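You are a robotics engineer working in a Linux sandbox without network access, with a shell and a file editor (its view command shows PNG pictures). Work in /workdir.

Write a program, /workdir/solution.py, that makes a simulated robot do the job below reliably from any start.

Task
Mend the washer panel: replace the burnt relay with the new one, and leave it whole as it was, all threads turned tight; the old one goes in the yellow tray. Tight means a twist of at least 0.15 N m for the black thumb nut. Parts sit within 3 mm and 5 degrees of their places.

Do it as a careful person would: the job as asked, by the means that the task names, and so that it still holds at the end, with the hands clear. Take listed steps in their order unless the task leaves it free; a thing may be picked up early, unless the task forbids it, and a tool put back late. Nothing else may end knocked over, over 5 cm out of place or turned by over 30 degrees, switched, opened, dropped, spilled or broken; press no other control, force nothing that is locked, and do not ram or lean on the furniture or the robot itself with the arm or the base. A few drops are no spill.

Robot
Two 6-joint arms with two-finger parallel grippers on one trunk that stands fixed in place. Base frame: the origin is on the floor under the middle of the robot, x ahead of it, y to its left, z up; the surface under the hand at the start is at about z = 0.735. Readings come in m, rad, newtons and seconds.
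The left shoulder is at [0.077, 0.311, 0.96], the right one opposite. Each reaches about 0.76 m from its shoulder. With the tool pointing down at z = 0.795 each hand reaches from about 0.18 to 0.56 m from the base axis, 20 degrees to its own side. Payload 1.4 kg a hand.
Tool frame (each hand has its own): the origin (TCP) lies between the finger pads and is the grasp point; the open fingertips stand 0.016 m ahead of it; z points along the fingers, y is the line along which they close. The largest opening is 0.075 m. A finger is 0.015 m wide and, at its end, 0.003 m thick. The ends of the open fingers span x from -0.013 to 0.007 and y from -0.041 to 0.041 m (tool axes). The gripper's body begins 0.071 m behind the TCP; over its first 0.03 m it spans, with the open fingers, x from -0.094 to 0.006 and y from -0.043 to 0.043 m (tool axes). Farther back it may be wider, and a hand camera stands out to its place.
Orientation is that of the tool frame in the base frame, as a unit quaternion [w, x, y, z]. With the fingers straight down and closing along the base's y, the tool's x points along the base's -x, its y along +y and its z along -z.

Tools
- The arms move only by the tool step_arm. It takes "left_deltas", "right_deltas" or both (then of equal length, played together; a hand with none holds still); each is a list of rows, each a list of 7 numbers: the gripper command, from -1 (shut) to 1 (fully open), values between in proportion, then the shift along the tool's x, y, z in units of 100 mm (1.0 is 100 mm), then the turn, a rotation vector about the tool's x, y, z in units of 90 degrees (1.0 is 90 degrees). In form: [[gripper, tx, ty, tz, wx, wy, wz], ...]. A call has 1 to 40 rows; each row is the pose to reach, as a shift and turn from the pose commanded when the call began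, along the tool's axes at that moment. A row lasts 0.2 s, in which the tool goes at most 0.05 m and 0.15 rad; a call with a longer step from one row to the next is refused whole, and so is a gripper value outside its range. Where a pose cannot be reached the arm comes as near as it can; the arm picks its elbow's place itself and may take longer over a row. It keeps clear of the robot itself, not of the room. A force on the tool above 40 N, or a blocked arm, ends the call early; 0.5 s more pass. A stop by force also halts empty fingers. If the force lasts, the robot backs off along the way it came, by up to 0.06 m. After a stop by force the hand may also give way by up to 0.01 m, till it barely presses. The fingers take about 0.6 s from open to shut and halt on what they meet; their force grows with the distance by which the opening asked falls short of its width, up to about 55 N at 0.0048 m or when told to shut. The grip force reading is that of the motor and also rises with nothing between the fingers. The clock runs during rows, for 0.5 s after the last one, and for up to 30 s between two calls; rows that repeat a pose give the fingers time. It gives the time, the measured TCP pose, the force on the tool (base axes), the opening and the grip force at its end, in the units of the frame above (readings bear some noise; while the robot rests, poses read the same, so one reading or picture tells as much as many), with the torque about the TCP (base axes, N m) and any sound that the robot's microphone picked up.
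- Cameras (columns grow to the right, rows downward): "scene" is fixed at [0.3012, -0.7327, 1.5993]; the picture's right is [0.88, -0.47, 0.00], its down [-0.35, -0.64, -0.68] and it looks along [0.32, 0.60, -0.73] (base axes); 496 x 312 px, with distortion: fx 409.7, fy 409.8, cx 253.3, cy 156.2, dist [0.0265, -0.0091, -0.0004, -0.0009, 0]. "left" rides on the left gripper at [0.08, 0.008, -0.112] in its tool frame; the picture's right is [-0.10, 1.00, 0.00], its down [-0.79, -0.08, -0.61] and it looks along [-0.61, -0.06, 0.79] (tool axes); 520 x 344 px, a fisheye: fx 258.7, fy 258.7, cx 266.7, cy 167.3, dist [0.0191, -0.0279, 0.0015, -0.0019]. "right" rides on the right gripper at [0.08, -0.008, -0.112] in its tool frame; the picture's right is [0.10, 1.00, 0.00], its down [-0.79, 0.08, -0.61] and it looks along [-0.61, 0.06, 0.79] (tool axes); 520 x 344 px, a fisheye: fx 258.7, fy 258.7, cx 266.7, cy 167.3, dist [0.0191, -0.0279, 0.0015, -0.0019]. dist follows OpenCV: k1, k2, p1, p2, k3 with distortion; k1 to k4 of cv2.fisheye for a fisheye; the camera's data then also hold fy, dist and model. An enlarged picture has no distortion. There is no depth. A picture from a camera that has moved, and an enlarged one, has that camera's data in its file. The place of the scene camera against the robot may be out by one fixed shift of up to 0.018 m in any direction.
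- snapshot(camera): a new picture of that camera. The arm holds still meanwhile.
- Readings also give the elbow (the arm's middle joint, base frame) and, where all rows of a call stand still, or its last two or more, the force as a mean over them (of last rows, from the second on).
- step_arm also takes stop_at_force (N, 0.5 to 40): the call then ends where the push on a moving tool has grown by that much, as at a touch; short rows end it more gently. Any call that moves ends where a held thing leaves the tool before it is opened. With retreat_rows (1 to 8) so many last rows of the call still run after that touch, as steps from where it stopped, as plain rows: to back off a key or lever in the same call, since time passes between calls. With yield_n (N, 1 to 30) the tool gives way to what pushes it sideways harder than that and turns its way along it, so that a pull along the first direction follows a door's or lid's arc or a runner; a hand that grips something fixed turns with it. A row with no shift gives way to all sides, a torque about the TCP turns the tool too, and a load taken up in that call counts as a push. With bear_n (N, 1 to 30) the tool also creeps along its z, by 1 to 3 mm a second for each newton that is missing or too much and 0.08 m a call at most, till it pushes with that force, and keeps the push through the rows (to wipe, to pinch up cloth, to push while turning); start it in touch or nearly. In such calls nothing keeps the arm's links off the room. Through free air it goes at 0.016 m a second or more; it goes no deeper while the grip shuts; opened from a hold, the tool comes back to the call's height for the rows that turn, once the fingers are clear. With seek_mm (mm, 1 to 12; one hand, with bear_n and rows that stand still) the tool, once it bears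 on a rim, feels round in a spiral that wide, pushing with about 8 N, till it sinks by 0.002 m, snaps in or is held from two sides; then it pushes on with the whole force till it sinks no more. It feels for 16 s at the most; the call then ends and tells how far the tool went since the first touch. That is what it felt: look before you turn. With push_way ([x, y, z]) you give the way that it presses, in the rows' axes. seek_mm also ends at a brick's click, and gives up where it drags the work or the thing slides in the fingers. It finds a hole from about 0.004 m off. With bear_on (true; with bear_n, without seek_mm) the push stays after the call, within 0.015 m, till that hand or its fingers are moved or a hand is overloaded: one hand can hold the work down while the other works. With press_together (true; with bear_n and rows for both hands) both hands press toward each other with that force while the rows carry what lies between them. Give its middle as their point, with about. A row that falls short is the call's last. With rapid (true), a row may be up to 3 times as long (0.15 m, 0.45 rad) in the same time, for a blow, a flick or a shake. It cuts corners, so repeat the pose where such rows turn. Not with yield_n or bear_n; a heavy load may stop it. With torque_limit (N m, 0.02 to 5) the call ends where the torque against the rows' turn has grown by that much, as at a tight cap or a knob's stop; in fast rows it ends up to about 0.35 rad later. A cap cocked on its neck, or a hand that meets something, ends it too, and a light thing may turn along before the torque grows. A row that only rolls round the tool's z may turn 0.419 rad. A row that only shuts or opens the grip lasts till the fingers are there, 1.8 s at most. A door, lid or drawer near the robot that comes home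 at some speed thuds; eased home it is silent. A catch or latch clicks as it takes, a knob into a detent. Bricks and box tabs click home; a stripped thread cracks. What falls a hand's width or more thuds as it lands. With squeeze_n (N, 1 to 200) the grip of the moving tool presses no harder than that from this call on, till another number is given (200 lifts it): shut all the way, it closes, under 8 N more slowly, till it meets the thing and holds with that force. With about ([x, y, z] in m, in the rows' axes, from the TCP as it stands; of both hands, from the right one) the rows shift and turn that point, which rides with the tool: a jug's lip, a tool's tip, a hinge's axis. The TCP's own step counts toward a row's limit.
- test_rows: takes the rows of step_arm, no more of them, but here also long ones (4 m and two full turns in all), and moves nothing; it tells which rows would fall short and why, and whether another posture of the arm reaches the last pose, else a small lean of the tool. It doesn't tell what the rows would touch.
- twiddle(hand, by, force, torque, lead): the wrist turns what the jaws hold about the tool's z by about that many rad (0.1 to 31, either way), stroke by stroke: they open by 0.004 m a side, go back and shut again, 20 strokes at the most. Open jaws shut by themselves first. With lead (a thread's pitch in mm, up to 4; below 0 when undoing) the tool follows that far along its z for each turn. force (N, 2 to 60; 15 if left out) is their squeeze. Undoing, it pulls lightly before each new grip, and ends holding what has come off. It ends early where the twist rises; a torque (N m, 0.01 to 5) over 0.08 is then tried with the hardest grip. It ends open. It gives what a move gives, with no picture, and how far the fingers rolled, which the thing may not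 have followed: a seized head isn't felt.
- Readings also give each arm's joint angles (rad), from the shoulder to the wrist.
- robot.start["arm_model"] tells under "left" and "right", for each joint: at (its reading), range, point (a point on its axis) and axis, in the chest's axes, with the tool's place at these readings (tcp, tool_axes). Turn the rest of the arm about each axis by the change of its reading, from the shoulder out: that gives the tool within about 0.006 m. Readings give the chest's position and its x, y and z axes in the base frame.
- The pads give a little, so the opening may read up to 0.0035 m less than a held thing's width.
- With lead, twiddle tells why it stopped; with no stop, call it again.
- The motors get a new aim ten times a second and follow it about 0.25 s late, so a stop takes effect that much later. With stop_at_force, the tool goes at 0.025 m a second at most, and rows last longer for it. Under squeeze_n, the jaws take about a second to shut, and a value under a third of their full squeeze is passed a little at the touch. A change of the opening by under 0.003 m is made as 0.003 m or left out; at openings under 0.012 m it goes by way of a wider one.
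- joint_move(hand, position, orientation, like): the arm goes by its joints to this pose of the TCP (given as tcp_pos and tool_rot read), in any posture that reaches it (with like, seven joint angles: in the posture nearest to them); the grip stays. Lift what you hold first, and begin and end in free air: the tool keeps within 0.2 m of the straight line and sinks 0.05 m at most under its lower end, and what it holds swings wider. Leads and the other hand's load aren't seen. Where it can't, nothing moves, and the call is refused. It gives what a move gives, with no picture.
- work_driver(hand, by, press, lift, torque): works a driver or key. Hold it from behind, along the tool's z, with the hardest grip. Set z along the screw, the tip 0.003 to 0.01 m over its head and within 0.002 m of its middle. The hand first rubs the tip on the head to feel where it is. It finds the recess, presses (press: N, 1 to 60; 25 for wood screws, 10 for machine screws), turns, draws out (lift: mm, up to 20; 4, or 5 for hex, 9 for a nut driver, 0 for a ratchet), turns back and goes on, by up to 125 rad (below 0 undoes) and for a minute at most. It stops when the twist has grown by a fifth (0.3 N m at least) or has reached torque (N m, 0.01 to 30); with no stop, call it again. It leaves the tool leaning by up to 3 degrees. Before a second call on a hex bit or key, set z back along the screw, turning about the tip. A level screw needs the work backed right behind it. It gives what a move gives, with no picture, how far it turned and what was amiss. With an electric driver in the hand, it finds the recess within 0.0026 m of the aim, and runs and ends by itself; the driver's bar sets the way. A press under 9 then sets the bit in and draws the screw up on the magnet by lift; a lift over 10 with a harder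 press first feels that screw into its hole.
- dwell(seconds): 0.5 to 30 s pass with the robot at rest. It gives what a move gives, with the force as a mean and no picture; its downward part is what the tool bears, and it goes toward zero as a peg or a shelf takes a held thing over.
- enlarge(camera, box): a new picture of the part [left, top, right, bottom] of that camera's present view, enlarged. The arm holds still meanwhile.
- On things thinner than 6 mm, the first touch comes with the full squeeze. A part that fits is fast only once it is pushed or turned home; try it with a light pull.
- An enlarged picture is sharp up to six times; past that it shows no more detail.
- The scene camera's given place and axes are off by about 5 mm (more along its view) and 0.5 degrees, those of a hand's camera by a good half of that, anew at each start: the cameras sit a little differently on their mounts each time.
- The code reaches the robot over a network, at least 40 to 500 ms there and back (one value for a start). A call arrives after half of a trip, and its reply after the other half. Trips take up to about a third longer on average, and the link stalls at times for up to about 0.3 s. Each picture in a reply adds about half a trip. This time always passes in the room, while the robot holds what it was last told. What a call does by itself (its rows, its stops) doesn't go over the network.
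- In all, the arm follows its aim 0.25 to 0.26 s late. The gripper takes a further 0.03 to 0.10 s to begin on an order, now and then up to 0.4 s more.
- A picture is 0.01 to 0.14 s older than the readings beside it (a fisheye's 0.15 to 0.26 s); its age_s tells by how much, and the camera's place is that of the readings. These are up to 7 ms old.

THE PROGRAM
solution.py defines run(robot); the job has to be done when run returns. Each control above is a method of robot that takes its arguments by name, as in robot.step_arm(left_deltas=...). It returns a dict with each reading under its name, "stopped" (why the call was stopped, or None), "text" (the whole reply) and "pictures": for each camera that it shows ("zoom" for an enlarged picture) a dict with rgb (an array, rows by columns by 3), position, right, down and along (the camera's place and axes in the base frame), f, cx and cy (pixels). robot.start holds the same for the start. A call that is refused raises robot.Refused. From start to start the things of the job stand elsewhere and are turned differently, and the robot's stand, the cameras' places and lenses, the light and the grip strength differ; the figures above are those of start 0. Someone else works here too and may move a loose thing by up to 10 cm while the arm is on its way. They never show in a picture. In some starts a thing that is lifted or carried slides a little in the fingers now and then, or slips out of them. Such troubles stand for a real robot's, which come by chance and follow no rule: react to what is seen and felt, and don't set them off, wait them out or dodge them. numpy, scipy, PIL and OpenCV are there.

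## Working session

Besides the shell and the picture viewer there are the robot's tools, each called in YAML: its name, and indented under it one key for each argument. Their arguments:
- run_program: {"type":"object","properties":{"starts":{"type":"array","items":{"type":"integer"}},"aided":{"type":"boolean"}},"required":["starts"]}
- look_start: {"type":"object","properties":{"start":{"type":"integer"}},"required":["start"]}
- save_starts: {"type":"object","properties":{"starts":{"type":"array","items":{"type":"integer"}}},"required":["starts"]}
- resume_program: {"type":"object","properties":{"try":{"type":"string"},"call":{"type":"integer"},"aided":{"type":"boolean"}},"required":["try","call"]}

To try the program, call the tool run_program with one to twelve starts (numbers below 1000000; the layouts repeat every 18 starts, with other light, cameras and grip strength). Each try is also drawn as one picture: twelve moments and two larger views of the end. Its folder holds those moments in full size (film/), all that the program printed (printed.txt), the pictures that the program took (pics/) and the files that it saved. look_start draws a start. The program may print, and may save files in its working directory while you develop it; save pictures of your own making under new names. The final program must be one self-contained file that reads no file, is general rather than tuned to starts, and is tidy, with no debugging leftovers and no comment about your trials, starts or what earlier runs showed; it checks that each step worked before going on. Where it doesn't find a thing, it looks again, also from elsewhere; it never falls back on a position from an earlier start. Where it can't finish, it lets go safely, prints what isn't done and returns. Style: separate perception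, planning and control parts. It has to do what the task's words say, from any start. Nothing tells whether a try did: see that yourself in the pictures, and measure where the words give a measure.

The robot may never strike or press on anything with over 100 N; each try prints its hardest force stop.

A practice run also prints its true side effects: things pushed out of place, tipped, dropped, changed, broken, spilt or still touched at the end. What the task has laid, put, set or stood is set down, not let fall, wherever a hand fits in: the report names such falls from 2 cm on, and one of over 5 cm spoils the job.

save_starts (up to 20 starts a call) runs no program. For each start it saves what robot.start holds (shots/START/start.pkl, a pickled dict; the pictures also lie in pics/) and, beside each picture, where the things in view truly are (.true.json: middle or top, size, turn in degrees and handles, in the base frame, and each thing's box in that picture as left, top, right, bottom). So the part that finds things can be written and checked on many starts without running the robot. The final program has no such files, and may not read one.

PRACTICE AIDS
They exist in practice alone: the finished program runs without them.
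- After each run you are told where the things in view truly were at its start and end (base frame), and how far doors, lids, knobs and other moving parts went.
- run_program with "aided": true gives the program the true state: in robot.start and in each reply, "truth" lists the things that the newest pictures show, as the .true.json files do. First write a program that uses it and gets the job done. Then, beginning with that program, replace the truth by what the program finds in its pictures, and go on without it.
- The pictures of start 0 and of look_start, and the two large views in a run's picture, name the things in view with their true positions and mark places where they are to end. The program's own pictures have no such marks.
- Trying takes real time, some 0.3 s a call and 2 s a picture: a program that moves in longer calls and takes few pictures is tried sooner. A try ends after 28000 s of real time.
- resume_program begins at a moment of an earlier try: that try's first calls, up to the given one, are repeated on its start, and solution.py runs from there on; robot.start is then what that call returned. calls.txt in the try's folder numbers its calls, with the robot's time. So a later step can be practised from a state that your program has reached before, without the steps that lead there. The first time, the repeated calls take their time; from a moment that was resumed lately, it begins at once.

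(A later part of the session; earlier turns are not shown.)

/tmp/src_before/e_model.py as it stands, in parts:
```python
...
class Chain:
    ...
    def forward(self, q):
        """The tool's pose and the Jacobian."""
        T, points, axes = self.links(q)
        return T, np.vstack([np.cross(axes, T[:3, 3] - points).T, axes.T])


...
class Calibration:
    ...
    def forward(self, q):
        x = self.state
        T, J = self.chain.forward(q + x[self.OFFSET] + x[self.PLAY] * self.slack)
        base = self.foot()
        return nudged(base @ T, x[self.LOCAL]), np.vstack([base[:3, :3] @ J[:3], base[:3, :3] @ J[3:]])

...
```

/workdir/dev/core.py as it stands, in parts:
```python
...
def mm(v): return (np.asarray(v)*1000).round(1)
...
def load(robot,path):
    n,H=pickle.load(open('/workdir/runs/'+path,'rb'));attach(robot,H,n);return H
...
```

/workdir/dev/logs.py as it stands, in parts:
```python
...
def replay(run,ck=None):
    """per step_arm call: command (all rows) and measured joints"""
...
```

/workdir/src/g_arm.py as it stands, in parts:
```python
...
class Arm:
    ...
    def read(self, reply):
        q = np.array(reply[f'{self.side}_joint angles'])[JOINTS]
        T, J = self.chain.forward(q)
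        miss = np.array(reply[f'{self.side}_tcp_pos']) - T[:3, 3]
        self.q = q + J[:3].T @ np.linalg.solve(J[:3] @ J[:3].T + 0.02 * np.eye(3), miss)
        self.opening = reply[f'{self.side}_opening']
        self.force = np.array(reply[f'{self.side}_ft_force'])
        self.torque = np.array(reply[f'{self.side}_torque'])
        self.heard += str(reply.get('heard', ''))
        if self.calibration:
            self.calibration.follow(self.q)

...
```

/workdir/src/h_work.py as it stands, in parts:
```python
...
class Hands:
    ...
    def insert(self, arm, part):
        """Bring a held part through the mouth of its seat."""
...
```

```bash
cd /workdir; cat src/d_scene.py src/e_model.py
```

```text
# ======================================================================================
# Perception: what is where
# ======================================================================================

class Part:
    """A loose thing. Its pose is in the board's frame, or in the tool's while a hand holds it.

    It looks the same after a turn by period, and the fingertips take it at the height hold.
    Home is its seat in the housing. Let down there, it first meets the seat at the height
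    mouth, and it has gone in once it is lower than depth. Lengths are given in mm.
    """

    def __init__(self, name, solids, period, hold=0, squeeze=0, home=None, mouth=0, depth=0):
        self.name, self.solids, self.period, self.squeeze = name, solids, period, squeeze
        self.hold, self.mouth, self.depth = hold * MM, mouth * MM, depth * MM
        self.pose = self.home = None if home is None else upright(np.array(home) * MM)
        self.fitted = home is not None
        self.hand = None
        self.size = np.ptp(np.vstack([solid.points for solid in solids]), axis=0)

    def where(self):
        return self.hand.tool @ self.pose if self.hand else self.pose

    def put(self, T):
        self.pose = inverse(self.hand.tool) @ T if self.hand else T


class View:
    """Pictures from one pose of a hand camera."""

    def __init__(self, arm, pictures):
        self.arm, self.pictures = arm, pictures

    @property
    def board(self):
        """The board's frame in the camera's."""
        return self.arm.mount @ inverse(self.arm.tool)

    @property
    def up(self):
        return self.board[:3, 2]


class Scene:
    def __init__(self, arms):
        self.arms = arms
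        self.housing = Part('housing', HOUSING, 2 * np.pi, home=(0, 0, 0))
        self.fascia = Part('fascia', FASCIA, 2 * np.pi, 8, 35, (0, 0, 21), 36, 22.5)
        self.knob = Part('knob', KNOB, 0, 7, 50, (0, SHAFT_Y, 45), 57, 48.5)
        self.left_nut = Part('left nut', NUT, 0, 7, 30, (0, STUD_Y, 45), 57, 54)
        self.right_nut = Part('right nut', NUT, 0, 7, 30, (0, -STUD_Y, 45), 57, 54)
        self.hood = Part('hood', HOOD, np.pi, 11, 18, (0, SOCKET_Y, 17), 24.5, 18.5)
        self.old_relay = Part('burnt relay', OLD_RELAY, np.pi, 10, 50, (0, SOCKET_Y, 19), 24)
        self.new_relay = Part('new relay', NEW_RELAY, np.pi, 10, 50, (0, SOCKET_Y, 19), 24, 21.3)
        self.new_relay.pose, self.new_relay.fitted = None, False
        self.tray = Part('tray', TRAY, np.pi)
        self.parts = [self.housing, self.fascia, self.knob, self.left_nut, self.right_nut, self.hood,
                      self.old_relay, self.new_relay, self.tray]

    def seat(self, part):
        return self.housing.pose @ part.home

    def solids(self, without=()):
        """The solids of the parts whose poses are known."""
        return [solid for part in self.parts if part not in without and part.pose is not None
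                for solid in placed(part.solids, part.where())]

    def backdrop(self, view, without=(), board=BOARD):
        """The hands, the board and all parts but some, in the camera's frame."""
        hands = [solid for arm in self.arms for solid in placed(gripper(arm.opening), arm.tool)]
        return placed(hands + board + self.solids(without), view.board)

    def floor(self, place, part):
        """The height of what a loose part would stand on at a place."""
        bases = [self.fascia] * self.fascia.fitted + [self.tray] * (self.tray.pose is not None and part is not self.tray)
        solids = BOARD + [base.solids[0].moved(base.pose) for base in bases]
        tops = [solid.points[:, 2].max() for solid in solids]
        return max([0.0] + [top for solid, top in zip(solids, tops) if solid.distance(np.r_[place[:2], top]) < 1e-6])

    # ---- where the hand is

    def look(self, arm, aim, halves):
        """Take pictures about a place and learn from them where the hand is."""
        aim = carry(arm.mount @ inverse(arm.tool), aim)
        view = View(arm, [arm.picture(aim, half) for half in halves])
        view.placed = self.place_hand(view)
        return view

    def landmarks(self, view):
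        steady = [self.housing] + [self.fascia] * self.fascia.fitted
        return (BOARD + [solid for part in steady for solid in placed(part.solids, part.pose)],
                self.backdrop(view, steady, []))

    def place_hand(self, view):
        marks, others = self.landmarks(view)
        board, tool, pictures = view.board, view.arm.tool, view.pictures
        place, turn = view.arm.calibration.doubt()
        best = fit_shape(pictures, marks, board, others, view.up, [3 * place] * 3 + [3 * turn] * 3, (10, 6, 4, 3), tool)
        if best.share < 0.7:
            tilt, roll = np.arange(-9, 9.1, 0.75) * DEG, np.arange(-8, 8.1, 2) * DEG
            guesses = sweep(pictures[0], marks, [board], others, view.up, pose(None, [0, 0.03, -0.06]),
                            [0, 0, 0, tilt, tilt, roll], keep=4)
            other = self.best_of(view, guesses, marks, others)
            if other.share > max(0.6, best.share + 0.1) and other.count > 150:
                best = other
                view.arm.calibration.loosen()
        return self.adopt(view, best)

    @staticmethod
    def best_of(view, guesses, marks, others):
        """The best match of the landmarks from rough guesses."""
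        tool, matches = view.arm.tool, []
        for guess in guesses:
            rough = fit_shape(view.pictures[:1], marks, guess, others, view.up, [0.02] * 3 + [0.1] * 3,
                              (16, 12, 8, 6), tool, 10)
            matches.append(fit_shape(view.pictures, marks, rough.pose, others, view.up, [0.01] * 3 + [0.05] * 3,
                                     (7, 4, 3), tool))
        return max(matches, key=lambda match: match.share * np.sqrt(match.count))

    @staticmethod
    def adopt(view, match):
        if match.share < 0.55 or match.count < 100:
            return False
        seen = inverse(match.pose) @ view.arm.mount
        axes = np.kron(np.eye(2), seen[:3, :3])
        view.arm.calibration.learn(seen, axes @ match.spread @ axes.T)
        return True

    def find_board(self, arm, aim):
        """Find the panel with nothing but a rough idea of where the board lies."""
        view = View(arm, [arm.picture(carry(arm.mount @ inverse(arm.tool), aim), 165)])
        spots = self.candidates(self.fascia, view, np.zeros(3), 0.3, np.arange(-12, 12.1, 3) * DEG, 3, 0.021, self.parts)
        for spot in spots:
            trial, before = spot @ inverse(self.fascia.pose), arm.calibration.base
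            arm.calibration.base = inverse(trial) @ before
            marks, others = self.landmarks(view)
            guesses = [view.board @ pose(None, [0, y * MM, 0]) for y in (0, -10, 10, -20, 20, -35, 35)]
            match = self.best_of(view, guesses, marks, others)
            if match.share > 0.65 and match.count > 200:
                return self.adopt(view, match)
            arm.calibration.base = before
        return False

    @staticmethod
    def mount_camera(arm):
        """Find the fingers in the picture, to know just where the camera sits on the hand."""
        picture = arm.picture(arm.mount[:3, 3], 85)
        solids, shifts = gripper(arm.opening), np.arange(-9, 9.1, 1) * MM
        guess = sweep(picture, solids, [arm.mount], [], UP, pose(), [shifts, shifts, shifts[::2], 0, 0, 0], step=5)[0]
        match = fit_shape([picture], solids, guess, [], UP, [0.005] * 3 + [0.002, 0.0005, 0.004], step=3)
        if match.share > 0.6:
            arm.mount = match.pose
        return match.share > 0.6

    # ---- where a part is

    def measure(self, part, view, T, freedom, reaches=(10, 6, 4, 3)):
        """Match a part near the pose T; the result is in the board's frame."""
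        board = view.board
        match = fit_shape(view.pictures[::-1], part.solids, board @ T, self.backdrop(view, [part]), view.up,
                          freedom, reaches, step=4.0)
        match.pose = inverse(board) @ match.pose
        return match

    def refit(self, part, view, freedom):
        """Correct the pose of a part that is about where it was."""
        match = self.measure(part, view, part.where(), freedom)
        if match.share > 0.5 and match.count > 15:
            part.put(match.pose)
            return True
        return False

    def refit_panel(self, view):
        """The housing has some play in its nest, and the fascia on its pins."""
        before = self.housing.pose
        for part in [self.housing] + [self.fascia] * self.fascia.fitted:
            self.refit(part, view, [0.5 * MM, 0.5 * MM, 1e-5, 1e-5, 1e-5, 0.004])
        for part in self.parts:
            if part.fitted and part not in (self.housing, self.fascia):
                part.pose = self.housing.pose @ inverse(before) @ part.pose

    def offset(self, part, view):
        """How far a part on the panel is from its seat, as a nudge; None if it is not seen there."""
        seat, matches = self.seat(part), []
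        for rise in (0, 3 * MM, 6 * MM):
            matches.append(self.measure(part, view, shifted(seat, UP * rise),
                                        [0.6 * MM, 0.6 * MM, 3 * MM, 0.03, 0.03, 0.02 if part.period else 1e-5]))
        best = max(matches, key=lambda match: match.share)
        return gap(best.pose, seat) if best.share > 0.5 and best.count > 15 else None

    def candidates(self, part, view, centre, radius, yaws, keep, floor, without):
        """Poses at which a patch of the part's colour and outline shows that nothing else accounts for."""
        picture, others = view.pictures[0], self.backdrop(view, without)
        cell, body = max(1.2 * MM, part.size[1] / 100), part.solids[0]
        marks = np.arange(-radius, radius, cell)
        grid = np.stack(np.meshgrid(centre[0] + marks, centre[1] + marks, [floor + part.size[2]], indexing='ij'), -1)[:, :, 0]
        points = carry(view.board, grid)
        pixels = picture.pixels(points)
        shown = ((pixels > 0) & (pixels < picture.size - 1)).all(2) & (points[..., 2] > 0.03)
        seen = picture.colours(pixels) * white_balance(picture, others, view.up)
        if body.shiny:
            score = circles(seen, 0.47 * part.size[0] / cell) * shown
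            turn = np.zeros(score.shape)
        else:
            _, which, normal = cast(others, picture.rays(pixels.reshape(-1, 2)))
            usual = likeness(seen, shade(others, which, normal, view.up).reshape(seen.shape))
            alike = shown * likeness(seen, body.colour)
            score, turn = blobs(np.float32(alike / (alike + cv2.dilate(usual, np.ones((3, 3))) + 0.2)),
                                body.points[:, :2] / cell, yaws)
        return [upright(grid[at] - UP * part.size[2], turn[at]) for at in peaks(score, keep)]

    def spot(self, part, view, centre, radius):
        """Find a loose part that stands within a radius of a place."""
        floor, gains = self.floor(centre, part), white_balance(view.pictures[0], self.backdrop(view), view.up)
        yaws = (0 if part.pose is None else yaw_of(part.pose)) + np.arange(-90, 90, 5) * DEG * (part.period > 0)
        mark, best = 0.6, None
        for T in self.candidates(part, view, centre, radius + part.size[1], np.unique(yaws), 4, floor, [part]):
            aim = carry(view.board @ T, UP * part.size[2] / 2)
            half = int(view.arm.camera_data['f'] * (part.size[1] * 0.7 + 0.012) / np.linalg.norm(aim))
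            close = View(view.arm, [view.arm.picture(aim, max(half, 35))] if half < 130 else view.pictures[:1])
            match = self.stand(part, close, T)
            if match.count > 25 and match.share > mark and self.colour_fits(part, close, match.pose, gains):
                mark, best = match.share, self.same_way_round(part, close, match.pose)
                if mark > 0.7:
                    break
        if best is not None:
            part.pose = best
        return best is not None

    def stand(self, part, view, T):
        """The best match of a part that shows about where it would at T, on whatever lies there."""
        picture, board, others = view.pictures[0], view.board, self.backdrop(view, [part])
        sight = T[:3, 3] + UP * part.size[2] - inverse(board)[:3, 3]
        blur, small = max(2.5, MM * picture.f / np.linalg.norm(sight)), part.size[1] < FULL_OPENING
        shifts = (np.arange(-9, 10) if small else np.arange(-16, 17)) * 1.5 * MM
        turns = np.arange(-90, 90, 15) * DEG if part.period and small else [0]
        matches = []
        for height in {self.floor(T[:3, 3] + 0.01 * level(k * np.pi / 2), part) for k in range(4)}:
            guess = board @ shifted(T, sight * (height - T[2, 3]) / sight[2])
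            guess = sweep(picture, part.solids, [guess @ upright([0, 0, 0], turn) for turn in turns], others, view.up,
                          guess, [shifts, shifts, 0, 0, 0, np.array([0, -5, 5]) * DEG if part.period else 0], step=2 * blur, blur=blur)[0]
            matches.append(self.measure(part, view, inverse(board) @ guess,
                                        [0.004, 0.004, 0.0005, 0.002, 0.002, 0.1 if part.period else 1e-5], (14, 9, 6, 5)))
        grounded = [abs(match.pose[2, 3] - self.floor(match.pose[:3, 3], part)) < 3 * MM for match in matches]
        return matches[np.argmax([match.share for match in matches] + 0.15 * np.array(grounded))]

    def colour_fits(self, part, view, T, gains):
        """Whether what shows of a part at T has its colour, in the light or in the shade."""
        picture, body = view.pictures[0], part.solids[0]
        top = body.frame() * [1, 1, 0]
        points = carry(view.board @ T, np.vstack([top * s + UP * body.points[:, 2].max() for s in (0.4, 0.6, 0.8)]))
        pixels = picture.pixels(points)
        shown = cast(self.backdrop(view, [part]), picture.rays(pixels))[0] > points[:, 2]
        if body.shiny or not shown.any():
            return body.shiny
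        seen = picture.colours(pixels[None])[0][shown] * gains
        return np.median(np.maximum(likeness(seen, body.colour), likeness(seen, 0.7 * body.colour))) > 0.1

    def same_way_round(self, part, view, T):
        """Of a part's two look-alike poses, the one that its print or its last pose tells."""
        if part is self.new_relay:
            flip = not lettering_upright(view.pictures[-1], view.board @ T, part.size[2])
        else:
            flip = part.period == np.pi and part.pose is not None and abs(yaw_of(inverse(part.pose) @ T)) > np.pi / 2
        return upright(T[:3, 3], yaw_of(T) + np.pi * flip)


# ======================================================================================
# Planning: arm kinematics and their calibration
# ======================================================================================

JOINTS = [0, 1, 3, 4, 5, 6]          # the six that move, among the seven read


class Chain:
    """The arm as its motors read it, in the robot's base frame."""

    def __init__(self, start, side):
        model, chest = start['arm_model'][side], np.array(start['chest position'])
        self.rest = np.array(model['at'])[JOINTS]
        self.limits = np.array(model['range'])[JOINTS]
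        self.points = np.array(model['point'])[JOINTS] + chest
        axes = np.array(model['axis'])[JOINTS]
        self.axes = axes / np.linalg.norm(axes, axis=1)[:, None]
        self.skews = [skew(axis) for axis in self.axes]
        self.tool = pose(squared(np.array(model['tool_axes']).T), np.array(model['tcp']) + chest)

    def links(self, q):
        """The tool's pose, a point on each joint's axis, and the axes."""
        R, t, points, axes = np.eye(3), np.zeros(3), [], []
        for point, axis, K, angle in zip(self.points, self.axes, self.skews, q - self.rest):
            points.append(R @ point + t)
            axes.append(R @ axis)
            turn = np.eye(3) + np.sin(angle) * K + (1 - np.cos(angle)) * K @ K
            t = t + R @ (point - turn @ point)
            R = R @ turn
        return pose(R, t) @ self.tool, np.array(points), np.array(axes)

    def forward(self, q):
        """The tool's pose and the Jacobian."""
        T, points, axes = self.links(q)
        return T, np.vstack([np.cross(axes, T[:3, 3] - points).T, axes.T])


def solve_joints(forward, target, q):
    """Joint angles near q that give the target pose, or None."""
    q = np.array(q, float)
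    for _ in range(25):
        T, J = forward(q)
        error = gap(target, T)
        if np.abs(error).max() < 1e-5:
            return q
        change = np.linalg.solve(J.T @ J + 1e-6 * np.eye(6), J.T @ error)
        q += change * min(1, 0.4 / np.abs(change).max())
    return None


class Calibration:
    """Kalman filter for where the tool truly is in the board's frame.

    The state holds the joints' offsets, the shift and turn of the arm's foot, the play of
    each joint, and a local remainder that is forgotten as the arm moves on.
    """
    OFFSET, FOOT, PLAY, LOCAL = (slice(6 * k, 6 * k + 6) for k in range(4))
    LOCAL_SPREAD = np.array([0.8 * MM] * 3 + [0.004] * 3)
    PLAY_WIDTH = np.array([0.004, 0.002, 0.002, 0.002, 0.002, 0.002])

    def __init__(self, chain, base, q):
        self.chain, self.base, self.q = chain, base, q
        self.slack = np.zeros(6)
        self.state = np.zeros(24)
        self.state[self.PLAY] = [-0.003, 0, 0, 0, -0.001, -0.001]
        self.spread = np.diag(np.r_[[0.02, 0.02, 0.02, 0.05, 0.05, 0.06], [0.03, 0.03, 0.015], [0.01, 0.01, 0.05],
                                    [0.002] * 6, self.LOCAL_SPREAD] ** 2)

    def follow(self, q):
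        """Take note that the motors have gone to q."""
        self.slack = np.clip(self.slack + (q - self.q) / self.PLAY_WIDTH, -1, 1)
        kept = np.ones(24)
        kept[self.LOCAL] = np.exp(-np.linalg.norm((q - self.q) * [3, 3, 3, 2, 2, 1]))
        self.state *= kept
        self.spread *= np.outer(kept, kept)
        self.spread[self.LOCAL, self.LOCAL] += np.diag(self.LOCAL_SPREAD ** 2 * (1.02 - kept[-1] ** 2))
        self.q = q

    def loosen(self):
        """Allow that the board has been shifted."""
        self.spread[self.FOOT, self.FOOT] += np.diag([0.005, 0.005, 0, 0, 0, 0.01]) ** 2

    def forward(self, q):
        x = self.state
        T, J = self.chain.forward(q + x[self.OFFSET] + x[self.PLAY] * self.slack)
        base = self.foot()
        return nudged(base @ T, x[self.LOCAL]), np.vstack([base[:3, :3] @ J[:3], base[:3, :3] @ J[3:]])

    def foot(self):
        """The robot's base frame in the board's."""
        return twist(self.state[self.FOOT]) @ self.base

    def balls(self, q, opening):
        """Centres and radii of balls that cover the hand and the forearm."""
        T, points, axes = self.chain.links(q + self.state[self.OFFSET])
        fingers = [(x, side * (y + opening / 2 / MM), z, r) for x, y, z, r in FINGER_BALLS for side in (-1, 1)]
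        hand = np.array(fingers + BODY_BALLS) * MM
        motor = axes[4] * np.sign(axes[4] @ (points[4] - points[5]))
        arm = [points[4] - 0.02 * motor, points[4] + 0.025 * motor, points[3] - 0.02 * axes[3], points[3] + 0.02 * axes[3],
               *[points[3] + s * (points[2] - points[3]) for s in (0.2, 0.4, 0.6)]]
        centres = carry(self.foot(), np.vstack([carry(T, hand[:, :3]), arm]))
        return centres, np.r_[hand[:, 3], [0.036] * len(arm)]

    def _sensitivity(self):
        T, J = self.forward(self.q)
        foot = np.eye(6)
        foot[:3, 3:] = -skew(T[:3, 3])
        return T, np.hstack([J, foot, J * self.slack, np.eye(6)])

    def doubt(self):
        """How far off the tool's place and its turn may be."""
        _, H = self._sensitivity()
        variance = np.diag(H @ self.spread @ H.T)
        return np.sqrt(variance[:3].max()), np.sqrt(variance[3:].max())

    def learn(self, seen, spread):
        """Take in a seen tool pose with its covariance, in the board's axes."""
        before = self.state.copy()
        for _ in range(3):
            T, H = self._sensitivity()
            gain = self.spread @ H.T @ np.linalg.inv(H @ self.spread @ H.T + spread)
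            self.state = before + gain @ (gap(seen, T) + H @ (self.state - before))
        self.spread -= gain @ H @ self.spread
        self.spread = (self.spread + self.spread.T) / 2
```

```bash
cd /workdir; cat dev/core.py; cat dev/logs.py; ls runs | tail -12
```

```text
import glob,pickle,time,sys,os
for _f in sorted(glob.glob('/workdir/src/[a-z]_*.py')):
    exec(compile(open(_f).read(),_f,'exec'))
np.set_printoptions(precision=4,suppress=True,linewidth=170)
class Spy:
    """counts calls and logs replies"""
    def __init__(s,robot,n=0): s._r=robot;s.start=robot.start;s.Refused=robot.Refused;s.n=n;s.log=[];s.arms={}
    def __getattr__(s,k):
        f=getattr(s._r,k)
        def g(**kw):
            r=f(**kw);s.n+=1
            ex={a:b for a,b in r.items() if not (a.startswith(('left_','right_','chest')) or a in('text','pictures','time_s','stopped','truth') or a=='stops so far' or a.startswith('stopped in') or 'joints allow' in a or 'times; it has' in a)}
            if ex or r['stopped']: print(f'   [{s.n}] {k}:',r['stopped'],ex)
            e=dict(n=s.n,kind=k,kw=kw,r={a:b for a,b in r.items() if a!='text'})
            if k=='enlarge' and kw['camera'] in s.arms:
                a=s.arms[kw['camera']];e.update(q=a.q,qc=a.command,opening=a.opening,mount=a.mount,tool=a.tool if a.calibration else None)
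            s.log.append(e)
            return r
        return g
def checkpoint(spy,name,state):
    rs=[(a,a.robot,a.reply) for a in spy.arms.values()]
    for a,_,_ in rs: a.robot=None;a.reply=None
    pickle.dump((spy.n,spy.arms,state),open(f'ck_{name}.pkl','wb'))
    for a,r,p in rs: a.robot=r;a.reply=p
    print(f'== checkpoint {name} at call {spy.n}')
def restore(robot,path):
    n,arms,state=pickle.load(open(path,'rb'))
    spy=Spy(robot,n);spy.arms=arms
    for a in arms.values(): a.robot=spy
    return spy,arms,state
def save(spy): pickle.dump(spy.log,open('log.pkl','wb'))
def truth(robot,name): return [t for t in robot.start['truth'] if t['name']==name]
def tool_at(place,yaw,lean,point=(0,0,0.016)):
    R=rotation(UP*yaw)@rotation([0,-lean,0])@np.diag([-1.,1,-1])
    return pose(R,np.array(place)-R@point)
def draw(pic,infos,scale=2):
    im=cv2.resize(pic.rgb[...,::-1].astype(np.uint8),None,fx=scale,fy=scale,interpolation=cv2.INTER_CUBIC)
    for o in infos:
        if o['pic'] is not pic: continue
        for uv,d,q in zip(pic.pixels(o['X']),o['d'],o['q']):
            c=(0,255,0) if q>0 and abs(d)<1.3 else (0,0,255) if q>0 else (255,0,255)
            cv2.circle(im,tuple(int(round(((a+.5)*scale-.5)*16)) for a in uv),int(8*scale+4),c,-1,cv2.LINE_AA,4)
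    return im
def render(pic,solids,up):
    u,v=np.meshgrid(np.arange(pic.size[0]),np.arange(pic.size[1]))
    _,w,n=cast(solids,pic.rays(np.c_[u.ravel(),v.ravel()]))
    return shade(solids,w,n,up).reshape(*u.shape,3)[...,::-1].astype(np.uint8)
def ortho(pic,board,z,xr,yr,ppm=4,grid=10):
    ys=np.arange(yr[1],yr[0],-1/ppm);xs=np.arange(xr[1],xr[0],-1/ppm)
    Y,X=np.meshgrid(ys,xs)
    uv=pic.pixels(carry(board,np.stack([X,Y,np.full_like(X,z)],-1)/1000)).astype(np.float32)
    im=cv2.remap(np.ascontiguousarray(pic.rgb[...,::-1]).astype(np.uint8),uv[...,0],uv[...,1],cv2.INTER_CUBIC)
    if grid:
        ov=im.copy()
        gy=range(int(np.ceil(yr[0]/grid))*grid,int(yr[1])+1,grid);gx=range(int(np.ceil(xr[0]/grid))*grid,int(xr[1])+1,grid)
        for y in gy: c=int(round((yr[1]-y)*ppm));cv2.line(ov,(c,0),(c,im.shape[0]),(255,0,255),1)
        for x in gx: c=int(round((xr[1]-x)*ppm));cv2.line(ov,(0,c),(im.shape[1],c),(255,0,255),1)
        im=cv2.addWeighted(im,0.7,ov,0.3,0)
        for y in gy: cv2.putText(im,str(y),(int(round((yr[1]-y)*ppm))+1,10),0,0.35,(0,255,255),1)
        for x in gx: cv2.putText(im,str(x),(0,int(round((xr[1]-x)*ppm))-1),0,0.35,(0,255,255),1)
    return im
def tiles(ims,cols,path='/tmp/m.png'):
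    h=max(i.shape[0] for i in ims);w=max(i.shape[1] for i in ims);ims=[np.pad(i,((0,h-i.shape[0]),(0,w-i.shape[1]),(0,0))) for i in ims]
    while len(ims)%cols: ims.append(ims[0]*0)
    cv2.imwrite(path,np.vstack([np.hstack(ims[i:i+cols]) for i in range(0,len(ims),cols)]))
def radial(arm,p):
    d=np.array(p)-carry(arm.calibration.base,arm.chain.points[0]);return np.arctan2(d[1],d[0])
def mm(v): return (np.asarray(v)*1000).round(1)
def tr(reply,name,base):
    return [(mm(carry(base,t['centre'])).tolist(),t['yaw'],t.get('tilt')) for t in reply['truth'] if t['name']==name]
def about(T,c,angle,rise=0):
    return upright(np.array(c)+UP*rise,angle)@pose(None,-np.array(c))@T
def put_down(a,T,push=3):
    a.glide(shifted(T,[0,0,0.004]));q0=a.joints_for(T)
    a.play([a.lead([q0])[0]+a.bearing(q0,-UP*push*s,TIP) for s in(0.3,0.6,1,1)]+[q0])
def survey(sc,a,poses,aim,half=50):
    for T in poses:
        a.swing(a.joints_for(T));sc.look(a,halves=(150,));a.picture(carry(a.mount@inverse(a.tool),aim),half)
# ---------------- instrumentation
import functools
VERB=[1]
def _wrap(cls,name,post):
    f=getattr(cls,name);static=isinstance(cls.__dict__[name],staticmethod)
    def g(*a,**k):
        st=post(None,a,k,True)
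        r=f(*a,**k);post((r,st),a,k,False);return r
    setattr(cls,name,staticmethod(g) if static else g)
SPY=[None]
def _adopt(r,a,k,pre):
    v,m=a
    if pre: return v.arm.tool
    print(f'  [{SPY[0].n if SPY[0] else 0}] look {v.arm.side[0]} n={m.count} s={m.share:.2f}',mm(gap(v.arm.tool,r[1])) if r[0] else 'LOST')
_wrap(Scene,'adopt',_adopt)
def _refit(r,a,k,pre):
    sc,p,v=a[:3]
    if pre: return p.where()
    m=LASTM[0]
    if p.hand or VERB[0]>1 or not r[0] or np.abs(gap(p.where(),r[1])[:2]).max()>0.0006: print(f'     refit {p.name} n={m.count} s={m.share:.2f}',mm(gap(p.where(),r[1])),'at',mm(p.where()[:3,3]))
LASTM=[None]
def _measure(r,a,k,pre):
    if not pre:
        LASTM[0]=r[0]
_wrap(Scene,'measure',_measure);_wrap(Scene,'refit',_refit)
TN={'fascia':'white fascia','knob':'programme knob','left nut':'black thumb nut','right nut':'black thumb nut','hood':'amber splash hood','burnt relay':'burnt relay','new relay':'new relay','tray':'yellow tray','housing':'control panel housing'}
def true_pose(name,near=None):
    for e in SPY[0].log[::-1]:
        T=e['r'].get('truth')
        if T:
            b=[t for t in T if t['name']=='panel kit board'];c=[t for t in T if t['name']==TN[name]]
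            if b and c:
                B=inverse(upright([*b[0]['centre'][:2],0.735],(b[0]['yaw']+90)*DEG))
                L=[(mm(carry(B,t['centre'])-UP*t['size'][2]/2).round().tolist(),wrap(t['yaw']+90,360),t.get('tilt')) for t in c]
                return min(L,key=lambda l:np.linalg.norm(np.array(l[0])-mm(near))) if near is not None else L
            return None
def _spot(r,a,k,pre):
    if not pre:
        p=a[1];print(f'     spot {p.name}',r[0],(mm(p.pose[:3,3]),round(yaw_of(p.pose)/DEG)) if r[0] else '','true',true_pose(p.name,a[3]) if SPY[0] else '')
_wrap(Scene,'spot',_spot)
def _mount(r,a,k,pre):
    if pre: return a[0].mount
    print('  mount',a[0].side,r[0],mm(gap(inverse(r[1])@a[0].mount,np.eye(4))))
_wrap(Scene,'mount_camera',_mount)
def _trim(r,a,k,pre):
    if pre: return SPY[0].n,carry(a[1],a[2])-carry(a[0].tool,a[2])
    if SPY[0].n>r[1][0]: print('     trim',r[0],SPY[0].n-r[1][0],mm(r[1][1]),'->',mm(carry(a[1],a[2])-carry(a[0].tool,a[2])),mm(gap(a[1],a[0].tool)[3:]).round())
_wrap(Arm,'trim',_trim)
TRACE=[0];HH=[None]
def _play(r,a,k,pre):
    if not pre and TRACE[0]:
        arm=a[0];print(f'      [{SPY[0].n}] {arm.side[0]} F',arm.force,'lag',mm(arm.command-arm.q).round(),'o',arm.opening,*[(mm(p.where()[:3,3]).tolist(),true_pose(p.name,p.where()[:3,3])) for p in HH[0].scene.parts if p.hand is arm])
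_wrap(Arm,'play',_play)
def traced(cls,name):
    def post(r,a,k,pre): TRACE[0]+=1 if pre else -1
    _wrap(cls,name,post)
def overlay(pic,solids,others,up,scale=1):
    X,n,j=outline(pic,solids,others,up,5)
    if not len(X): return draw(pic,[],scale)
    d,q=find_edges(pic,pic.pixels(X),n,j,4)
    return draw(pic,[dict(pic=pic,X=X,d=d,q=q)],scale)
def dump(H,name):
    spy=SPY[0]
    for a in(H.left,H.right): a.robot=None
    pickle.dump((spy.n,H),open(f'ck_{name}.pkl','wb'))
    for a in(H.left,H.right): a.robot=spy
    print(f'== checkpoint {name} call {spy.n} t={max([e["r"].get("time_s",0) for e in spy.log]+[0])}',flush=True)
def attach(robot,H,n):
    spy=SPY[0]=Spy(robot,n);HH[0]=H
    for a in(H.left,H.right): a.robot=spy;spy.arms[a.side]=a
    return spy
def load(robot,path):
    n,H=pickle.load(open('/workdir/runs/'+path,'rb'));attach(robot,H,n);return H
def _look(r,a,k,pre):
    if not pre and SPY[0]:
        sc,arm=a[0],a[1]
        SPY[0].log[-1]['scene']=dict(n=len(r[0].pictures),aim=a[2],tools={x.side:(x.tool,x.opening,x.mount) for x in sc.arms},parts={p.name:(p.pose,p.hand.side if p.hand else None,p.fitted) for p in sc.parts})
_wrap(Scene,'look',_look)
class Still:
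    def __init__(s,side,tool,opening,mount): s.side,s.tool,s.opening,s.mount=side,tool,opening,mount
def views(run):
    """(call, scene, view, log entry) for each look of a run"""
    L=pickle.load(open(f'/workdir/runs/{run}/log.pkl','rb'));out={}
    for i,e in enumerate(L):
        if 'scene' in e:
            d=e['scene'];arms={k:Still(k,*v) for k,v in d['tools'].items()};sc=Scene(list(arms.values()))
            for p in sc.parts: p.pose,h,p.fitted=d['parts'][p.name];p.hand=arms.get(h)
            e['after']=[Picture(x['r']['pictures']['zoom']) for x in itertools.takewhile(lambda x:x['kind']=='enlarge',L[i+1:])]
            out[e['n']]=sc,View(arms[e['kw']['camera']],[Picture(x['r']['pictures']['zoom']) for x in L[i+1-d['n']:i+1]]),e
    return out
def respot(run,n,name,radius=0.03,show=None):
    """replay spot() on a logged look, with the logged close-ups"""
    V=views(run) if isinstance(run,str) else run
    sc,v,e=V[n];part=[p for p in sc.parts if p.name==name][0];centre=e['scene']['aim']
    floor,gains=sc.floor(centre,part),white_balance(v.pictures[0],sc.backdrop(v),v.up)
    yaws=(0 if part.pose is None else yaw_of(part.pose))+np.arange(-90,90,5)*DEG*(part.period>0)
    out=[]
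    for T in sc.candidates(part,v,centre,radius+part.size[1],np.unique(yaws),3,floor,[part]):
        aim=carry(v.board@T,UP*part.size[2]/2)
        pics=[p for p in e['after'] if np.linalg.norm(p.pixels(aim)-260)<120]
        close=View(v.arm,pics[:1] or v.pictures[:1]);m=sc.stand(part,close,T)
        print(n,name,'cand',mm(T[:3,3]),round(yaw_of(T)/DEG),'closeup' if pics else 'wide','->',mm(m.pose[:3,3]),round(yaw_of(m.pose)/DEG),m.count,round(m.share,2),sc.colour_fits(part,close,m.pose,gains),gains.round(2))
        out.append(overlay(close.pictures[0],placed(part.solids,close.board@m.pose),sc.backdrop(close,[part]),v.up))
    return [v.pictures[0].rgb[...,::-1].astype(np.uint8)]+out
from core import *
def replay(run,ck=None):
    """per step_arm call: command (all rows) and measured joints"""
    L=pickle.load(open(f'/workdir/runs/{run}/log.pkl','rb'))
    n,H=pickle.load(open(f'/workdir/runs/{ck or run+"/ck_1.pkl"}','rb'));arms={'left':H.left,'right':H.right};out=[]
    for e in L:
        if e['kind']!='step_arm' or e['n']<=n: continue
        for s,a in arms.items():
            rows=e['kw'].get(s+'_deltas');q0=a.q
            a.read(e['r'])
            if rows is not None:
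                o=a.chain.forward(a.command)[0];C=[];c0=a.command
                for r in rows:
                    r=np.array(r);q=solve_joints(a.chain.forward,o@pose(rotation(r[4:]*np.pi/2),r[1:4]/10),a.command)
                    a.command=a.command if q is None else q;C.append(a.command)
                out.append(dict(n=e['n'],arm=a,side=s,q0=q0,c0=c0,q=a.q,C=np.array(C),r=e['r'],rows=rows,F=a.force))
            if e['r']['stopped']: a.command=a.q.copy()
    return out
026_start9
027_start9
028_start9
029_start9
030_start9
031_start9
032_start9
033_start1
033_start12
033_start3
033_start5
034_start1
```

```bash
cd /workdir; cat > /tmp/s.py <<'E'
import sys;sys.path.insert(0,'/workdir/dev')
from core import *
import glob,os
for f in sorted(glob.glob('/workdir/runs/*/log.pkl')):
    try: L=pickle.load(open(f,'rb'))
    except Exception as e: print(f,'x');continue
    for e in L:
        r=e['r']
        if e['kind']=='step_arm':
            ex={a:b for a,b in r.items() if not (a.startswith(('left_','right_','chest')) or a in('text','pictures','time_s','stopped','truth','heard'))}
            if r['stopped'] or any('reach' in k for k in ex):
                print(f.split('/')[-2],e['n'],[k[0]+str(len(v)) for k,v in e['kw'].items() if k.endswith('deltas')],{k:v for k,v in e['kw'].items() if not k.endswith('deltas')},r['stopped'],str(ex)[:260])
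E
python3 /tmp/s.py | cut -c1-420 | tail -40; cat runs/034_start1/printed.txt | cut -c1-200 | grep -v '^  File\|^    [a-z~^]' | tail -50
```

```text
###### 1 pull the knob off
  [19] look r n=705 s=0.89 [ 12.2  -6.1  -0.4 -20.2  -4.2   1.5]
     trim True 2 [1.6 3.6 1.1] -> [0.6 0.6 0.2] [ 1. -1. -5.]
  [25] look l n=447 s=0.95 [-3.3  1.4 -0.2  0.8 11.8 -2.9]
     trim True 1 [ 3.9 -1.  -5.6] -> [ 1.4 -0.8  2.1] [  1. -15.  -2.]
 [28] hold_down   o 0.0
 [29] close knob True o 0.031 [  0.3 -66.6  45. ] ([1.0, -66.0, 45.0], 0.0, 0)
sag [ 0.0012 -0.0018  0.0003 -0.003  -0.0001  0.0011] up [-0.1 -6.7 -3.9 -6.8  0.4 -0. ]
plain 9.0 lag [ -0. -60. -35. -61.   4.  -0.] gap 0.062 0.16 moved [-2. -6. -2.  1.  5.  0.] F [ 2.  1. -8.] hF [-7.  3. 31.] True 
plain 10.0 lag [ -0. -67. -39. -68.   4.  -0.] gap 0.069 0.18 moved [-2. -8.  1. -0.  5. -2.] F [ -8.  -6. -10.] hF [-8.  3. 31.] True 
plain 11.0 lag [ -1. -74. -43. -74.   4.  -0.] gap 0.076 0.2 moved [-2. -7. -2.  2.  5. -2.] F [ 1.  1. -9.] hF [-7.  5. 32.] True 
plain 12.0 lag [ -1. -80. -47. -81.   5.  -0.] gap 0.082 0.21 moved [-3. -8. -1.  0.  5. -2.] F [ -0.  -0. -11.] hF [-8.  4. 31.] True 
plain 13.0 lag [ -1. -87. -51. -88.   5.  -0.] gap 0.089 0.23 moved [-3. -9. -1.  2.  7. -2.] F [ -2.  -2. -12.] hF [-8.  4. 31.] True 
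   [35] step_arm: stopped in row 2 (right hand): the arm was blocked; the commanded pose is now the measured one {}
plain 14.0 lag [ -1. -94. -55. -94.   6.  -0.] gap 0.096 0.25 moved [-2. -2. -1.  2.  4. -0.] F [1. 1. 0.] hF [-1.  1.  5.] False 
   [38] step_arm: stopped in row 1 (left hand): the arm was blocked (hand on something outside); the commanded pose is now the measured one {}
noJ4 10.0 lag [ -0. -67. -39.  -0.   4.  -0.] gap 0.055 0.11 moved [-1. -0. -1.  1.  4.  0.] F [-0. -1.  2.] hF [-0.  1.  4.] False 
J4 0.08 lag [ -0.  -0.  -0. -80.  -0.  -0.] gap 0.021 0.08 moved [-1. -1.  2. -2.  4. -0.] F [-4. -2.  2.] hF [-2.  1.  4.] True 
J4 0.12 lag [  -0.   -0.   -0. -120.   -0.   -0.] gap 0.031 0.12 moved [-2. -1.  1. -3.  5.  0.] F [-4. -2.  2.] hF [-2.  1.  2.] True 
J4 0.16 lag [  -0.   -0.   -0. -160.   -0.   -0.] gap 0.04 0.16 moved [-0. -0. -1. -5.  7. -0.] F [3. 2. 4.] hF [-2.  1.  3.] True 
J4 0.2 lag [  -0.   -0.   -0. -200.   -0.   -0.] gap 0.05 0.2 moved [-1. -1.  0. -6.  7. -0.] F [0. 1. 5.] hF [-1.  1.  3.] True 
J4 0.24 lag [  -0.   -0.   -0. -240.   -0.   -0.] gap 0.06 0.24 moved [-1. -2.  3. -9.  9. -0.] F [-5. -5.  4.] hF [-1.  1.  2.] True 
J4 0.28 lag [  -0.   -0.   -0. -280.   -0.   -0.] gap 0.069 0.28 moved [ -1.  -1.   1. -11.   9.  -0.] F [1. 0. 6.] hF [-1.  0.  2.] True 
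J3 0.04 lag [ -0.  -0. -40.  -0.  -0.  -0.] gap 0.019 0.04 moved [-1. -3.  3. -1.  4. -0.] F [-12. -10.  -5.] hF [-1.  1.  4.] True 
J3 0.06 lag [ -0.  -0. -60.  -0.  -0.  -0.] gap 0.028 0.06 moved [ -1.   3. -14.  14.   4.  -0.] F [-13. -10.  -4.] hF [-2.  1.  3.] True 
J3 0.08 lag [ -0.  -0. -80.  -0.  -0.  -0.] gap 0.036 0.08 moved [ -1.   8. -27.  26.   5.   0.] F [-10.  -7.  -4.] hF [-2.  1.  4.] True 
J3 0.1 lag [  -0.   -0. -100.   -0.   -0.   -0.] gap 0.045 0.1 moved [ -2.  15. -46.  43.   5.   0.] F [-16. -10.  -7.] hF [-1.  1.  4.] True 
J3 0.12 lag [  -0.   -0. -120.   -0.   -0.   -0.] gap 0.054 0.12 moved [ -2.  26. -74.  67.   5.   0.] F [-15. -12.  -8.] hF [-2.  2.  4.] True 
J2 0.07 lag [ -0. -70.  -0.  -0.  -0.  -0.] gap 0.041 0.07 moved [ -3.   4. -24.  24.   2.   1.] F [12.  9. -6.] hF [-1.  0.  2.] True 
J2 0.08 lag [ -0. -80.  -0.  -0.  -0.  -0.] gap 0.047 0.08 moved [ -2.   1. -19.  21.   4.   1.] F [11.  8. -7.] hF [-2.  1.  2.] True 
J2 0.09 lag [ -0. -90.  -0.  -0.  -0.  -0.] gap 0.052 0.09 moved [ -2.  -2. -14.  18.   4.   1.] F [10.  8. -8.] hF [-2.  1.  3.] True 
J2 0.1 lag [  -0. -100.   -0.   -0.   -0.   -0.] gap 0.058 0.1 moved [ -2.  -3. -14.  18.   4.   1.] F [14. 11. -8.] hF [-1.  1.  3.] True 
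J2 0.11 lag [  -0. -110.   -0.   -0.   -0.   -0.] gap 0.064 0.11 moved [-2. -9. -3.  9.  5.  1.] F [ 15.  12. -10.] hF [-1.  1.  3.] True 
J2 0.12 lag [  -0. -120.   -0.   -0.   -0.   -0.] gap 0.069 0.12 moved [ -2. -15.   7.   0.   5.   1.] F [ 16.  11. -12.] hF [-1.  1.  3.] True 
J2 0.13 lag [  -0. -130.   -0.   -0.   -0.   -0.] gap 0.075 0.13 moved [ -0. -16.   7.   2.   9.   1.] F [ 16.  12. -12.] hF [-0.  1.  4.] True 
J2 0.14 lag [  -0. -140.   -0.   -0.   -0.   -0.] gap 0.081 0.14 moved [ -1. -18.   8.   1.   9.   1.] F [ 15.  10. -14.] hF [-0.  1.  3.] True 
J2 0.15 lag [  -0. -150.   -0.   -0.   -0.   -0.] gap 0.087 0.15 moved [ -2. -20.  10.   1.   7.  -0.] F [  9.   7. -14.] hF [-2.  1.  3.] True 
Traceback (most recent call last):
core.Trouble: endTraceback (most recent call last):
  File "/tmp/s.py", line 8, in <module>
    r=e['r']
      ~^^^^^
TypeError: list indices must be integers or slices, not str
```

```bash
cd /workdir; sed -i 's/    for e in L:/    for e in [x for x in L if isinstance(x,dict) and "kind" in x]:/' /tmp/s.py; python3 /tmp/s.py | cut -c1-330 | tail -50; ls runs/034_start1; head -c 1500 runs/034_start1/calls.txt; tail -5 runs/034_start1/calls.txt
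```

```text
014_start9 41 ['l4'] {} stopped in row 4 (left hand): the arm was blocked (hand on something outside); the commanded pose is now the measured one {"left joints allow a turn about the tool's z of": [3.84, -0.349], 'stops so far': 1, 'stopped in row 4 (left hand)': 'the arm was blocked (hand on something outside); the commanded po
015_start9 37 ['l34'] {} stopped in row 32 (left hand): the arm was blocked (hand on something outside); the commanded pose is now the measured one {"left joints allow a turn about the tool's z of": [2.094, -1.92], 'stops so far': 1, 'stopped in row 32 (left hand)': 'the arm was blocked (hand on something outside); the commanded
015_start9 43 ['l34'] {} stopped in row 26 (left hand): the arm was blocked (hand on something outside); the commanded pose is now the measured one {"left joints allow a turn about the tool's z of": [2.269, -1.92], 'stops so far': 2, 'stopped in row 26 (left hand)': 'the arm was blocked (hand on something outside); the commanded
015_start9 49 ['l34'] {} stopped in row 28 (left hand): the arm was blocked (hand on something outside); the commanded pose is now the measured one {"left joints allow a turn about the tool's z of": [3.142, -1.047], 'stops so far': 3, 'stopped in row 28 (left hand)': 'the arm was blocked (hand on something outside); the commande
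015_start9 66 ['l1'] {} stopped in row 1 (left hand): the arm was blocked (hand on something outside); the commanded pose is now the measured one {"left joints allow a turn about the tool's z of": [3.142, -1.047], 'stops so far': 4, 'stopped in row 1 (left hand)': 'the arm was blocked (hand on something outside); the commanded p
015_start9 74 ['l20'] {'bear_n': 30, 'bear_on': True, 'push_way': [0.10781770909338347, 0.0556127311485918, 0.9926140064194383]} stopped in row 18 (left hand): the arm was blocked (hand on something outside); the commanded pose is now the measured one {"left joints allow a turn about the tool's z of": [2.269, -1.92], 'stops so f
032_start9 454 ['r18'] {} None {'right hand out of reach, approached as far as the arm can': "row 13 (row 13: the arm would meet the robot's body; short by 0.011 m and 0.017 rad)", "right joints allow a turn about the tool's z of": [1.92, 0.0]}
033_start1 31 ['r2'] {} stopped in row 2 (right hand): the arm was blocked; the commanded pose is now the measured one {"right joints allow a turn about the tool's z of": [1.92, -2.269], 'stops so far': 1, 'stopped in row 2 (right hand)': 'the arm was blocked; the commanded pose is now the measured one'}
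033_start1 32 ['r4'] {} stopped in row 4 (right hand): the arm was blocked; the commanded pose is now the measured one {"right joints allow a turn about the tool's z of": [1.92, -2.269], 'stops so far': 2, 'stopped in row 4 (right hand)': 'the arm was blocked; the commanded pose is now the measured one'}
033_start1 33 ['r4'] {} stopped in row 4 (right hand): the arm was blocked; the commanded pose is now the measured one {"right joints allow a turn about the tool's z of": [1.92, -2.269], 'stops so far': 3, 'stopped in row 4 (right hand)': 'the arm was blocked; the commanded pose is now the measured one'}
033_start1 34 ['r5'] {} stopped in row 5 (right hand): the arm was blocked (hand on something outside); the commanded pose is now the measured one {"right joints allow a turn about the tool's z of": [1.92, -2.094], 'stops so far': 4, 'stopped in row 5 (right hand)': 'the arm was blocked (hand on something outside); the commanded
033_start1 38 ['l12'] {} None {'left hand out of reach, approached as far as the arm can': "row 7 (row 7: the arm can't take that pose from this posture; short by 0.012 m and 0.0 rad)", "left joints allow a turn about the tool's z of": [0.0, -1.396], 'stops so far': 4}
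033_start1 42 ['l36'] {} None {'left hand out of reach, approached as far as the arm can': 'row 2 (row 2: joint 5 at its end (1 is at the shoulder); short by 0.031 m and 0.087 rad)', "left joints allow a turn about the tool's z of": [3.665, -0.524], 'stops so far': 4}
033_start5 171 ['r12'] {} stopped in row 12 (right hand): the arm was blocked (hand on something outside); the commanded pose is now the measured one {"right joints allow a turn about the tool's z of": [1.92, -0.524], 'stops so far': 1, 'stopped in row 12 (right hand)': 'the arm was blocked (hand on something outside); the comma
034_start1 35 ['r2'] {} stopped in row 2 (right hand): the arm was blocked; the commanded pose is now the measured one {"right joints allow a turn about the tool's z of": [1.92, -2.269], 'stops so far': 1, 'stopped in row 2 (right hand)': 'the arm was blocked; the commanded pose is now the measured one'}
034_start1 38 ['r3'] {} stopped in row 1 (left hand): the arm was blocked (hand on something outside); the commanded pose is now the measured one {"right joints allow a turn about the tool's z of": [1.92, -2.269], 'stops so far': 2, 'stopped in row 1 (left hand)': 'the arm was blocked (hand on something outside); the commanded p
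calls.txt
film
film.png
log.pkl
pics
printed.txt
solution.py
1 3.8 s step_arm
2 7.3 s step_arm
3 7.4 s enlarge
4 7.7 s enlarge
5 14.0 s step_arm
6 18.4 s step_arm
7 18.6 s enlarge
8 18.9 s enlarge
9 22.6 s step_arm
10 22.8 s enlarge
11 23.9 s enlarge
12 28.3 s step_arm
13 32.0 s step_arm
14 32.1 s enlarge
15 33.6 s enlarge
16 37.1 s step_arm
17 43.0 s step_arm
18 43.1 s enlarge
19 43.3 s enlarge
20 48.8 s step_arm
21 50.5 s step_arm
22 52.1 s step_arm
23 57.2 s step_arm
24 60.3 s step_arm
25 60.4 s enlarge
26 62.3 s step_arm
27 64.3 s step_arm
28 67.4 s step_arm
29 68.8 s step_arm
30 70.1 s step_arm
31 71.2 s step_arm
32 72.2 s step_arm
33 73.3 s step_arm
34 74.3 s step_arm
35 75.9 s step_arm
36 77.3 s step_arm
37 79.6 s step_arm
38 80.4 s step_arm
39 81.8 s step_arm
40 84.1 s step_arm
41 85.6 s step_arm
42 86.7 s step_arm
43 87.7 s step_arm
44 88.7 s step_arm
45 89.8 s step_arm
46 90.8 s step_arm
47 92.2 s step_arm
48 93.3 s step_arm
49 94.3 s step_arm
50 95.4 s step_arm
51 96.4 s step_arm
52 97.5 s step_arm
53 98.9 s step_arm
54 100.0 s step_arm
55 101.1 s step_arm
56 102.1 s step_arm
57 103.1 s step_arm
58 104.2 s step_arm
59 105.2 s step_arm
60 106.2 s step_arm
61 107.3 s step_arm
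62 108.3 s step_arm
63 109.8 s step_arm
59 105.2 s step_arm
60 106.2 s step_arm
61 107.3 s step_arm
62 108.3 s step_arm
63 109.8 s step_arm
```

```bash
cd /workdir; for r in runs/0{19,2?,3?}_*; do echo $r $(ls $r | grep -c '^ck_') $(grep -o "drive(robot[^)]*)" $r/solution.py | head -1) $(grep -o "load(robot[^)]*)" $r/solution.py | head -1); done; cat > /tmp/g.py <<'E'
import sys;sys.path.insert(0,'/workdir/dev')
from logs import *
for run,ck in [a.split(':') if ':' in a else (a,None) for a in sys.argv[1:]]:
    print(run)
    for o in replay(run,ck):
        a=o['arm'];s=o['side'];r=o['r']
        q=o['q0'] if r['stopped'] else o['q']
        g=gap(a.chain.forward(o['C'][-1])[0],a.chain.forward(q)[0])
        if np.linalg.norm(g[:3])>0.075: print(o['n'],s[0],len(o['rows']),'gap',mm(g[:3]).round(),round(np.linalg.norm(g[:3]),3),round(np.linalg.norm(g[3:]),2),'lag',mm(o['C'][-1]-q).round(),'F',o['F'].round(),'o',r[s+'_opening'],(r['stopped'] or '')[11:70],r.get('heard',''))
E
python3 /tmp/g.py 033_start12 033_start9 033_start5 033_start3 033_start1 2>&1 | cut -c1-200 | head -90
```

```text
runs/019_start9 2
runs/020_start9 1
runs/021_start9 2
runs/022_start9 2
runs/023_start9 0
runs/024_start9 0
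runs/025_start9 3
runs/026_start9 2 load(robot,'025_start9/ck_relay_held.pkl')
runs/027_start9 3 load(robot,'026_start9/ck_relay_done.pkl')
runs/028_start9 3 load(robot,'027_start9/ck_fascia_done.pkl')
runs/029_start9 5 drive(robot,'027_start9/ck_fascia_done.pkl',11,pre=pre)
runs/030_start9 0 load(robot,'028_start9/ck_k12.pkl')
runs/031_start9 5 drive(robot)
runs/032_start9 8 drive(robot,'031_start9/ck_5.pkl',5,pre=pre)
runs/033_start1 1 drive(robot)
runs/033_start12 15 drive(robot)
runs/033_start3 6 drive(robot)
runs/033_start5 12 drive(robot)
runs/034_start1 0 drive(robot,'033_start1/ck_1.pkl',1,1)
033_start12
26 l 12 gap [  33.   33. -107.] 0.117 0.31 lag [   2.  157.   41. -267.  294.  -33.] F [-8.  6. 29.] o 0.0  
161 r 12 gap [  -7.  -60. -102.] 0.118 0.28 lag [ -16.  167.   65. -115.  256.  -34.] F [-5. -0. 31.] o 0.0  
240 l 2 gap [-49.  28. -60.] 0.082 0.22 lag [ -2. 111.  54.  53.  -4.  -0.] F [-3.  3. 18.] o 0.0201  
241 l 2 gap [-57.  32. -66.] 0.093 0.25 lag [ -1. 126.  60.  63.  -5.  -0.] F [-3.  1. 20.] o 0.0201  snap
454 r 2 gap [-49. -26. -59.] 0.081 0.22 lag [  2. 110.  60.  52.   3.  -2.] F [ 2.  0. 19.] o 0.0303  snap
033_start9
Traceback (most recent call last):
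  File "/tmp/g.py", line 5, in <module>
    for o in replay(run,ck):
             ~~~~~~^^^^^^^^
  File "/workdir/dev/logs.py", line 4, in replay
    L=pickle.load(open(f'/workdir/runs/{run}/log.pkl','rb'))
                  ~~~~^^^^^^^^^^^^^^^^^^^^^^^^^^^^^^^^^^^^^
FileNotFoundError: [Errno 2] No such file or directory: '/workdir/runs/033_start9/log.pkl'
```

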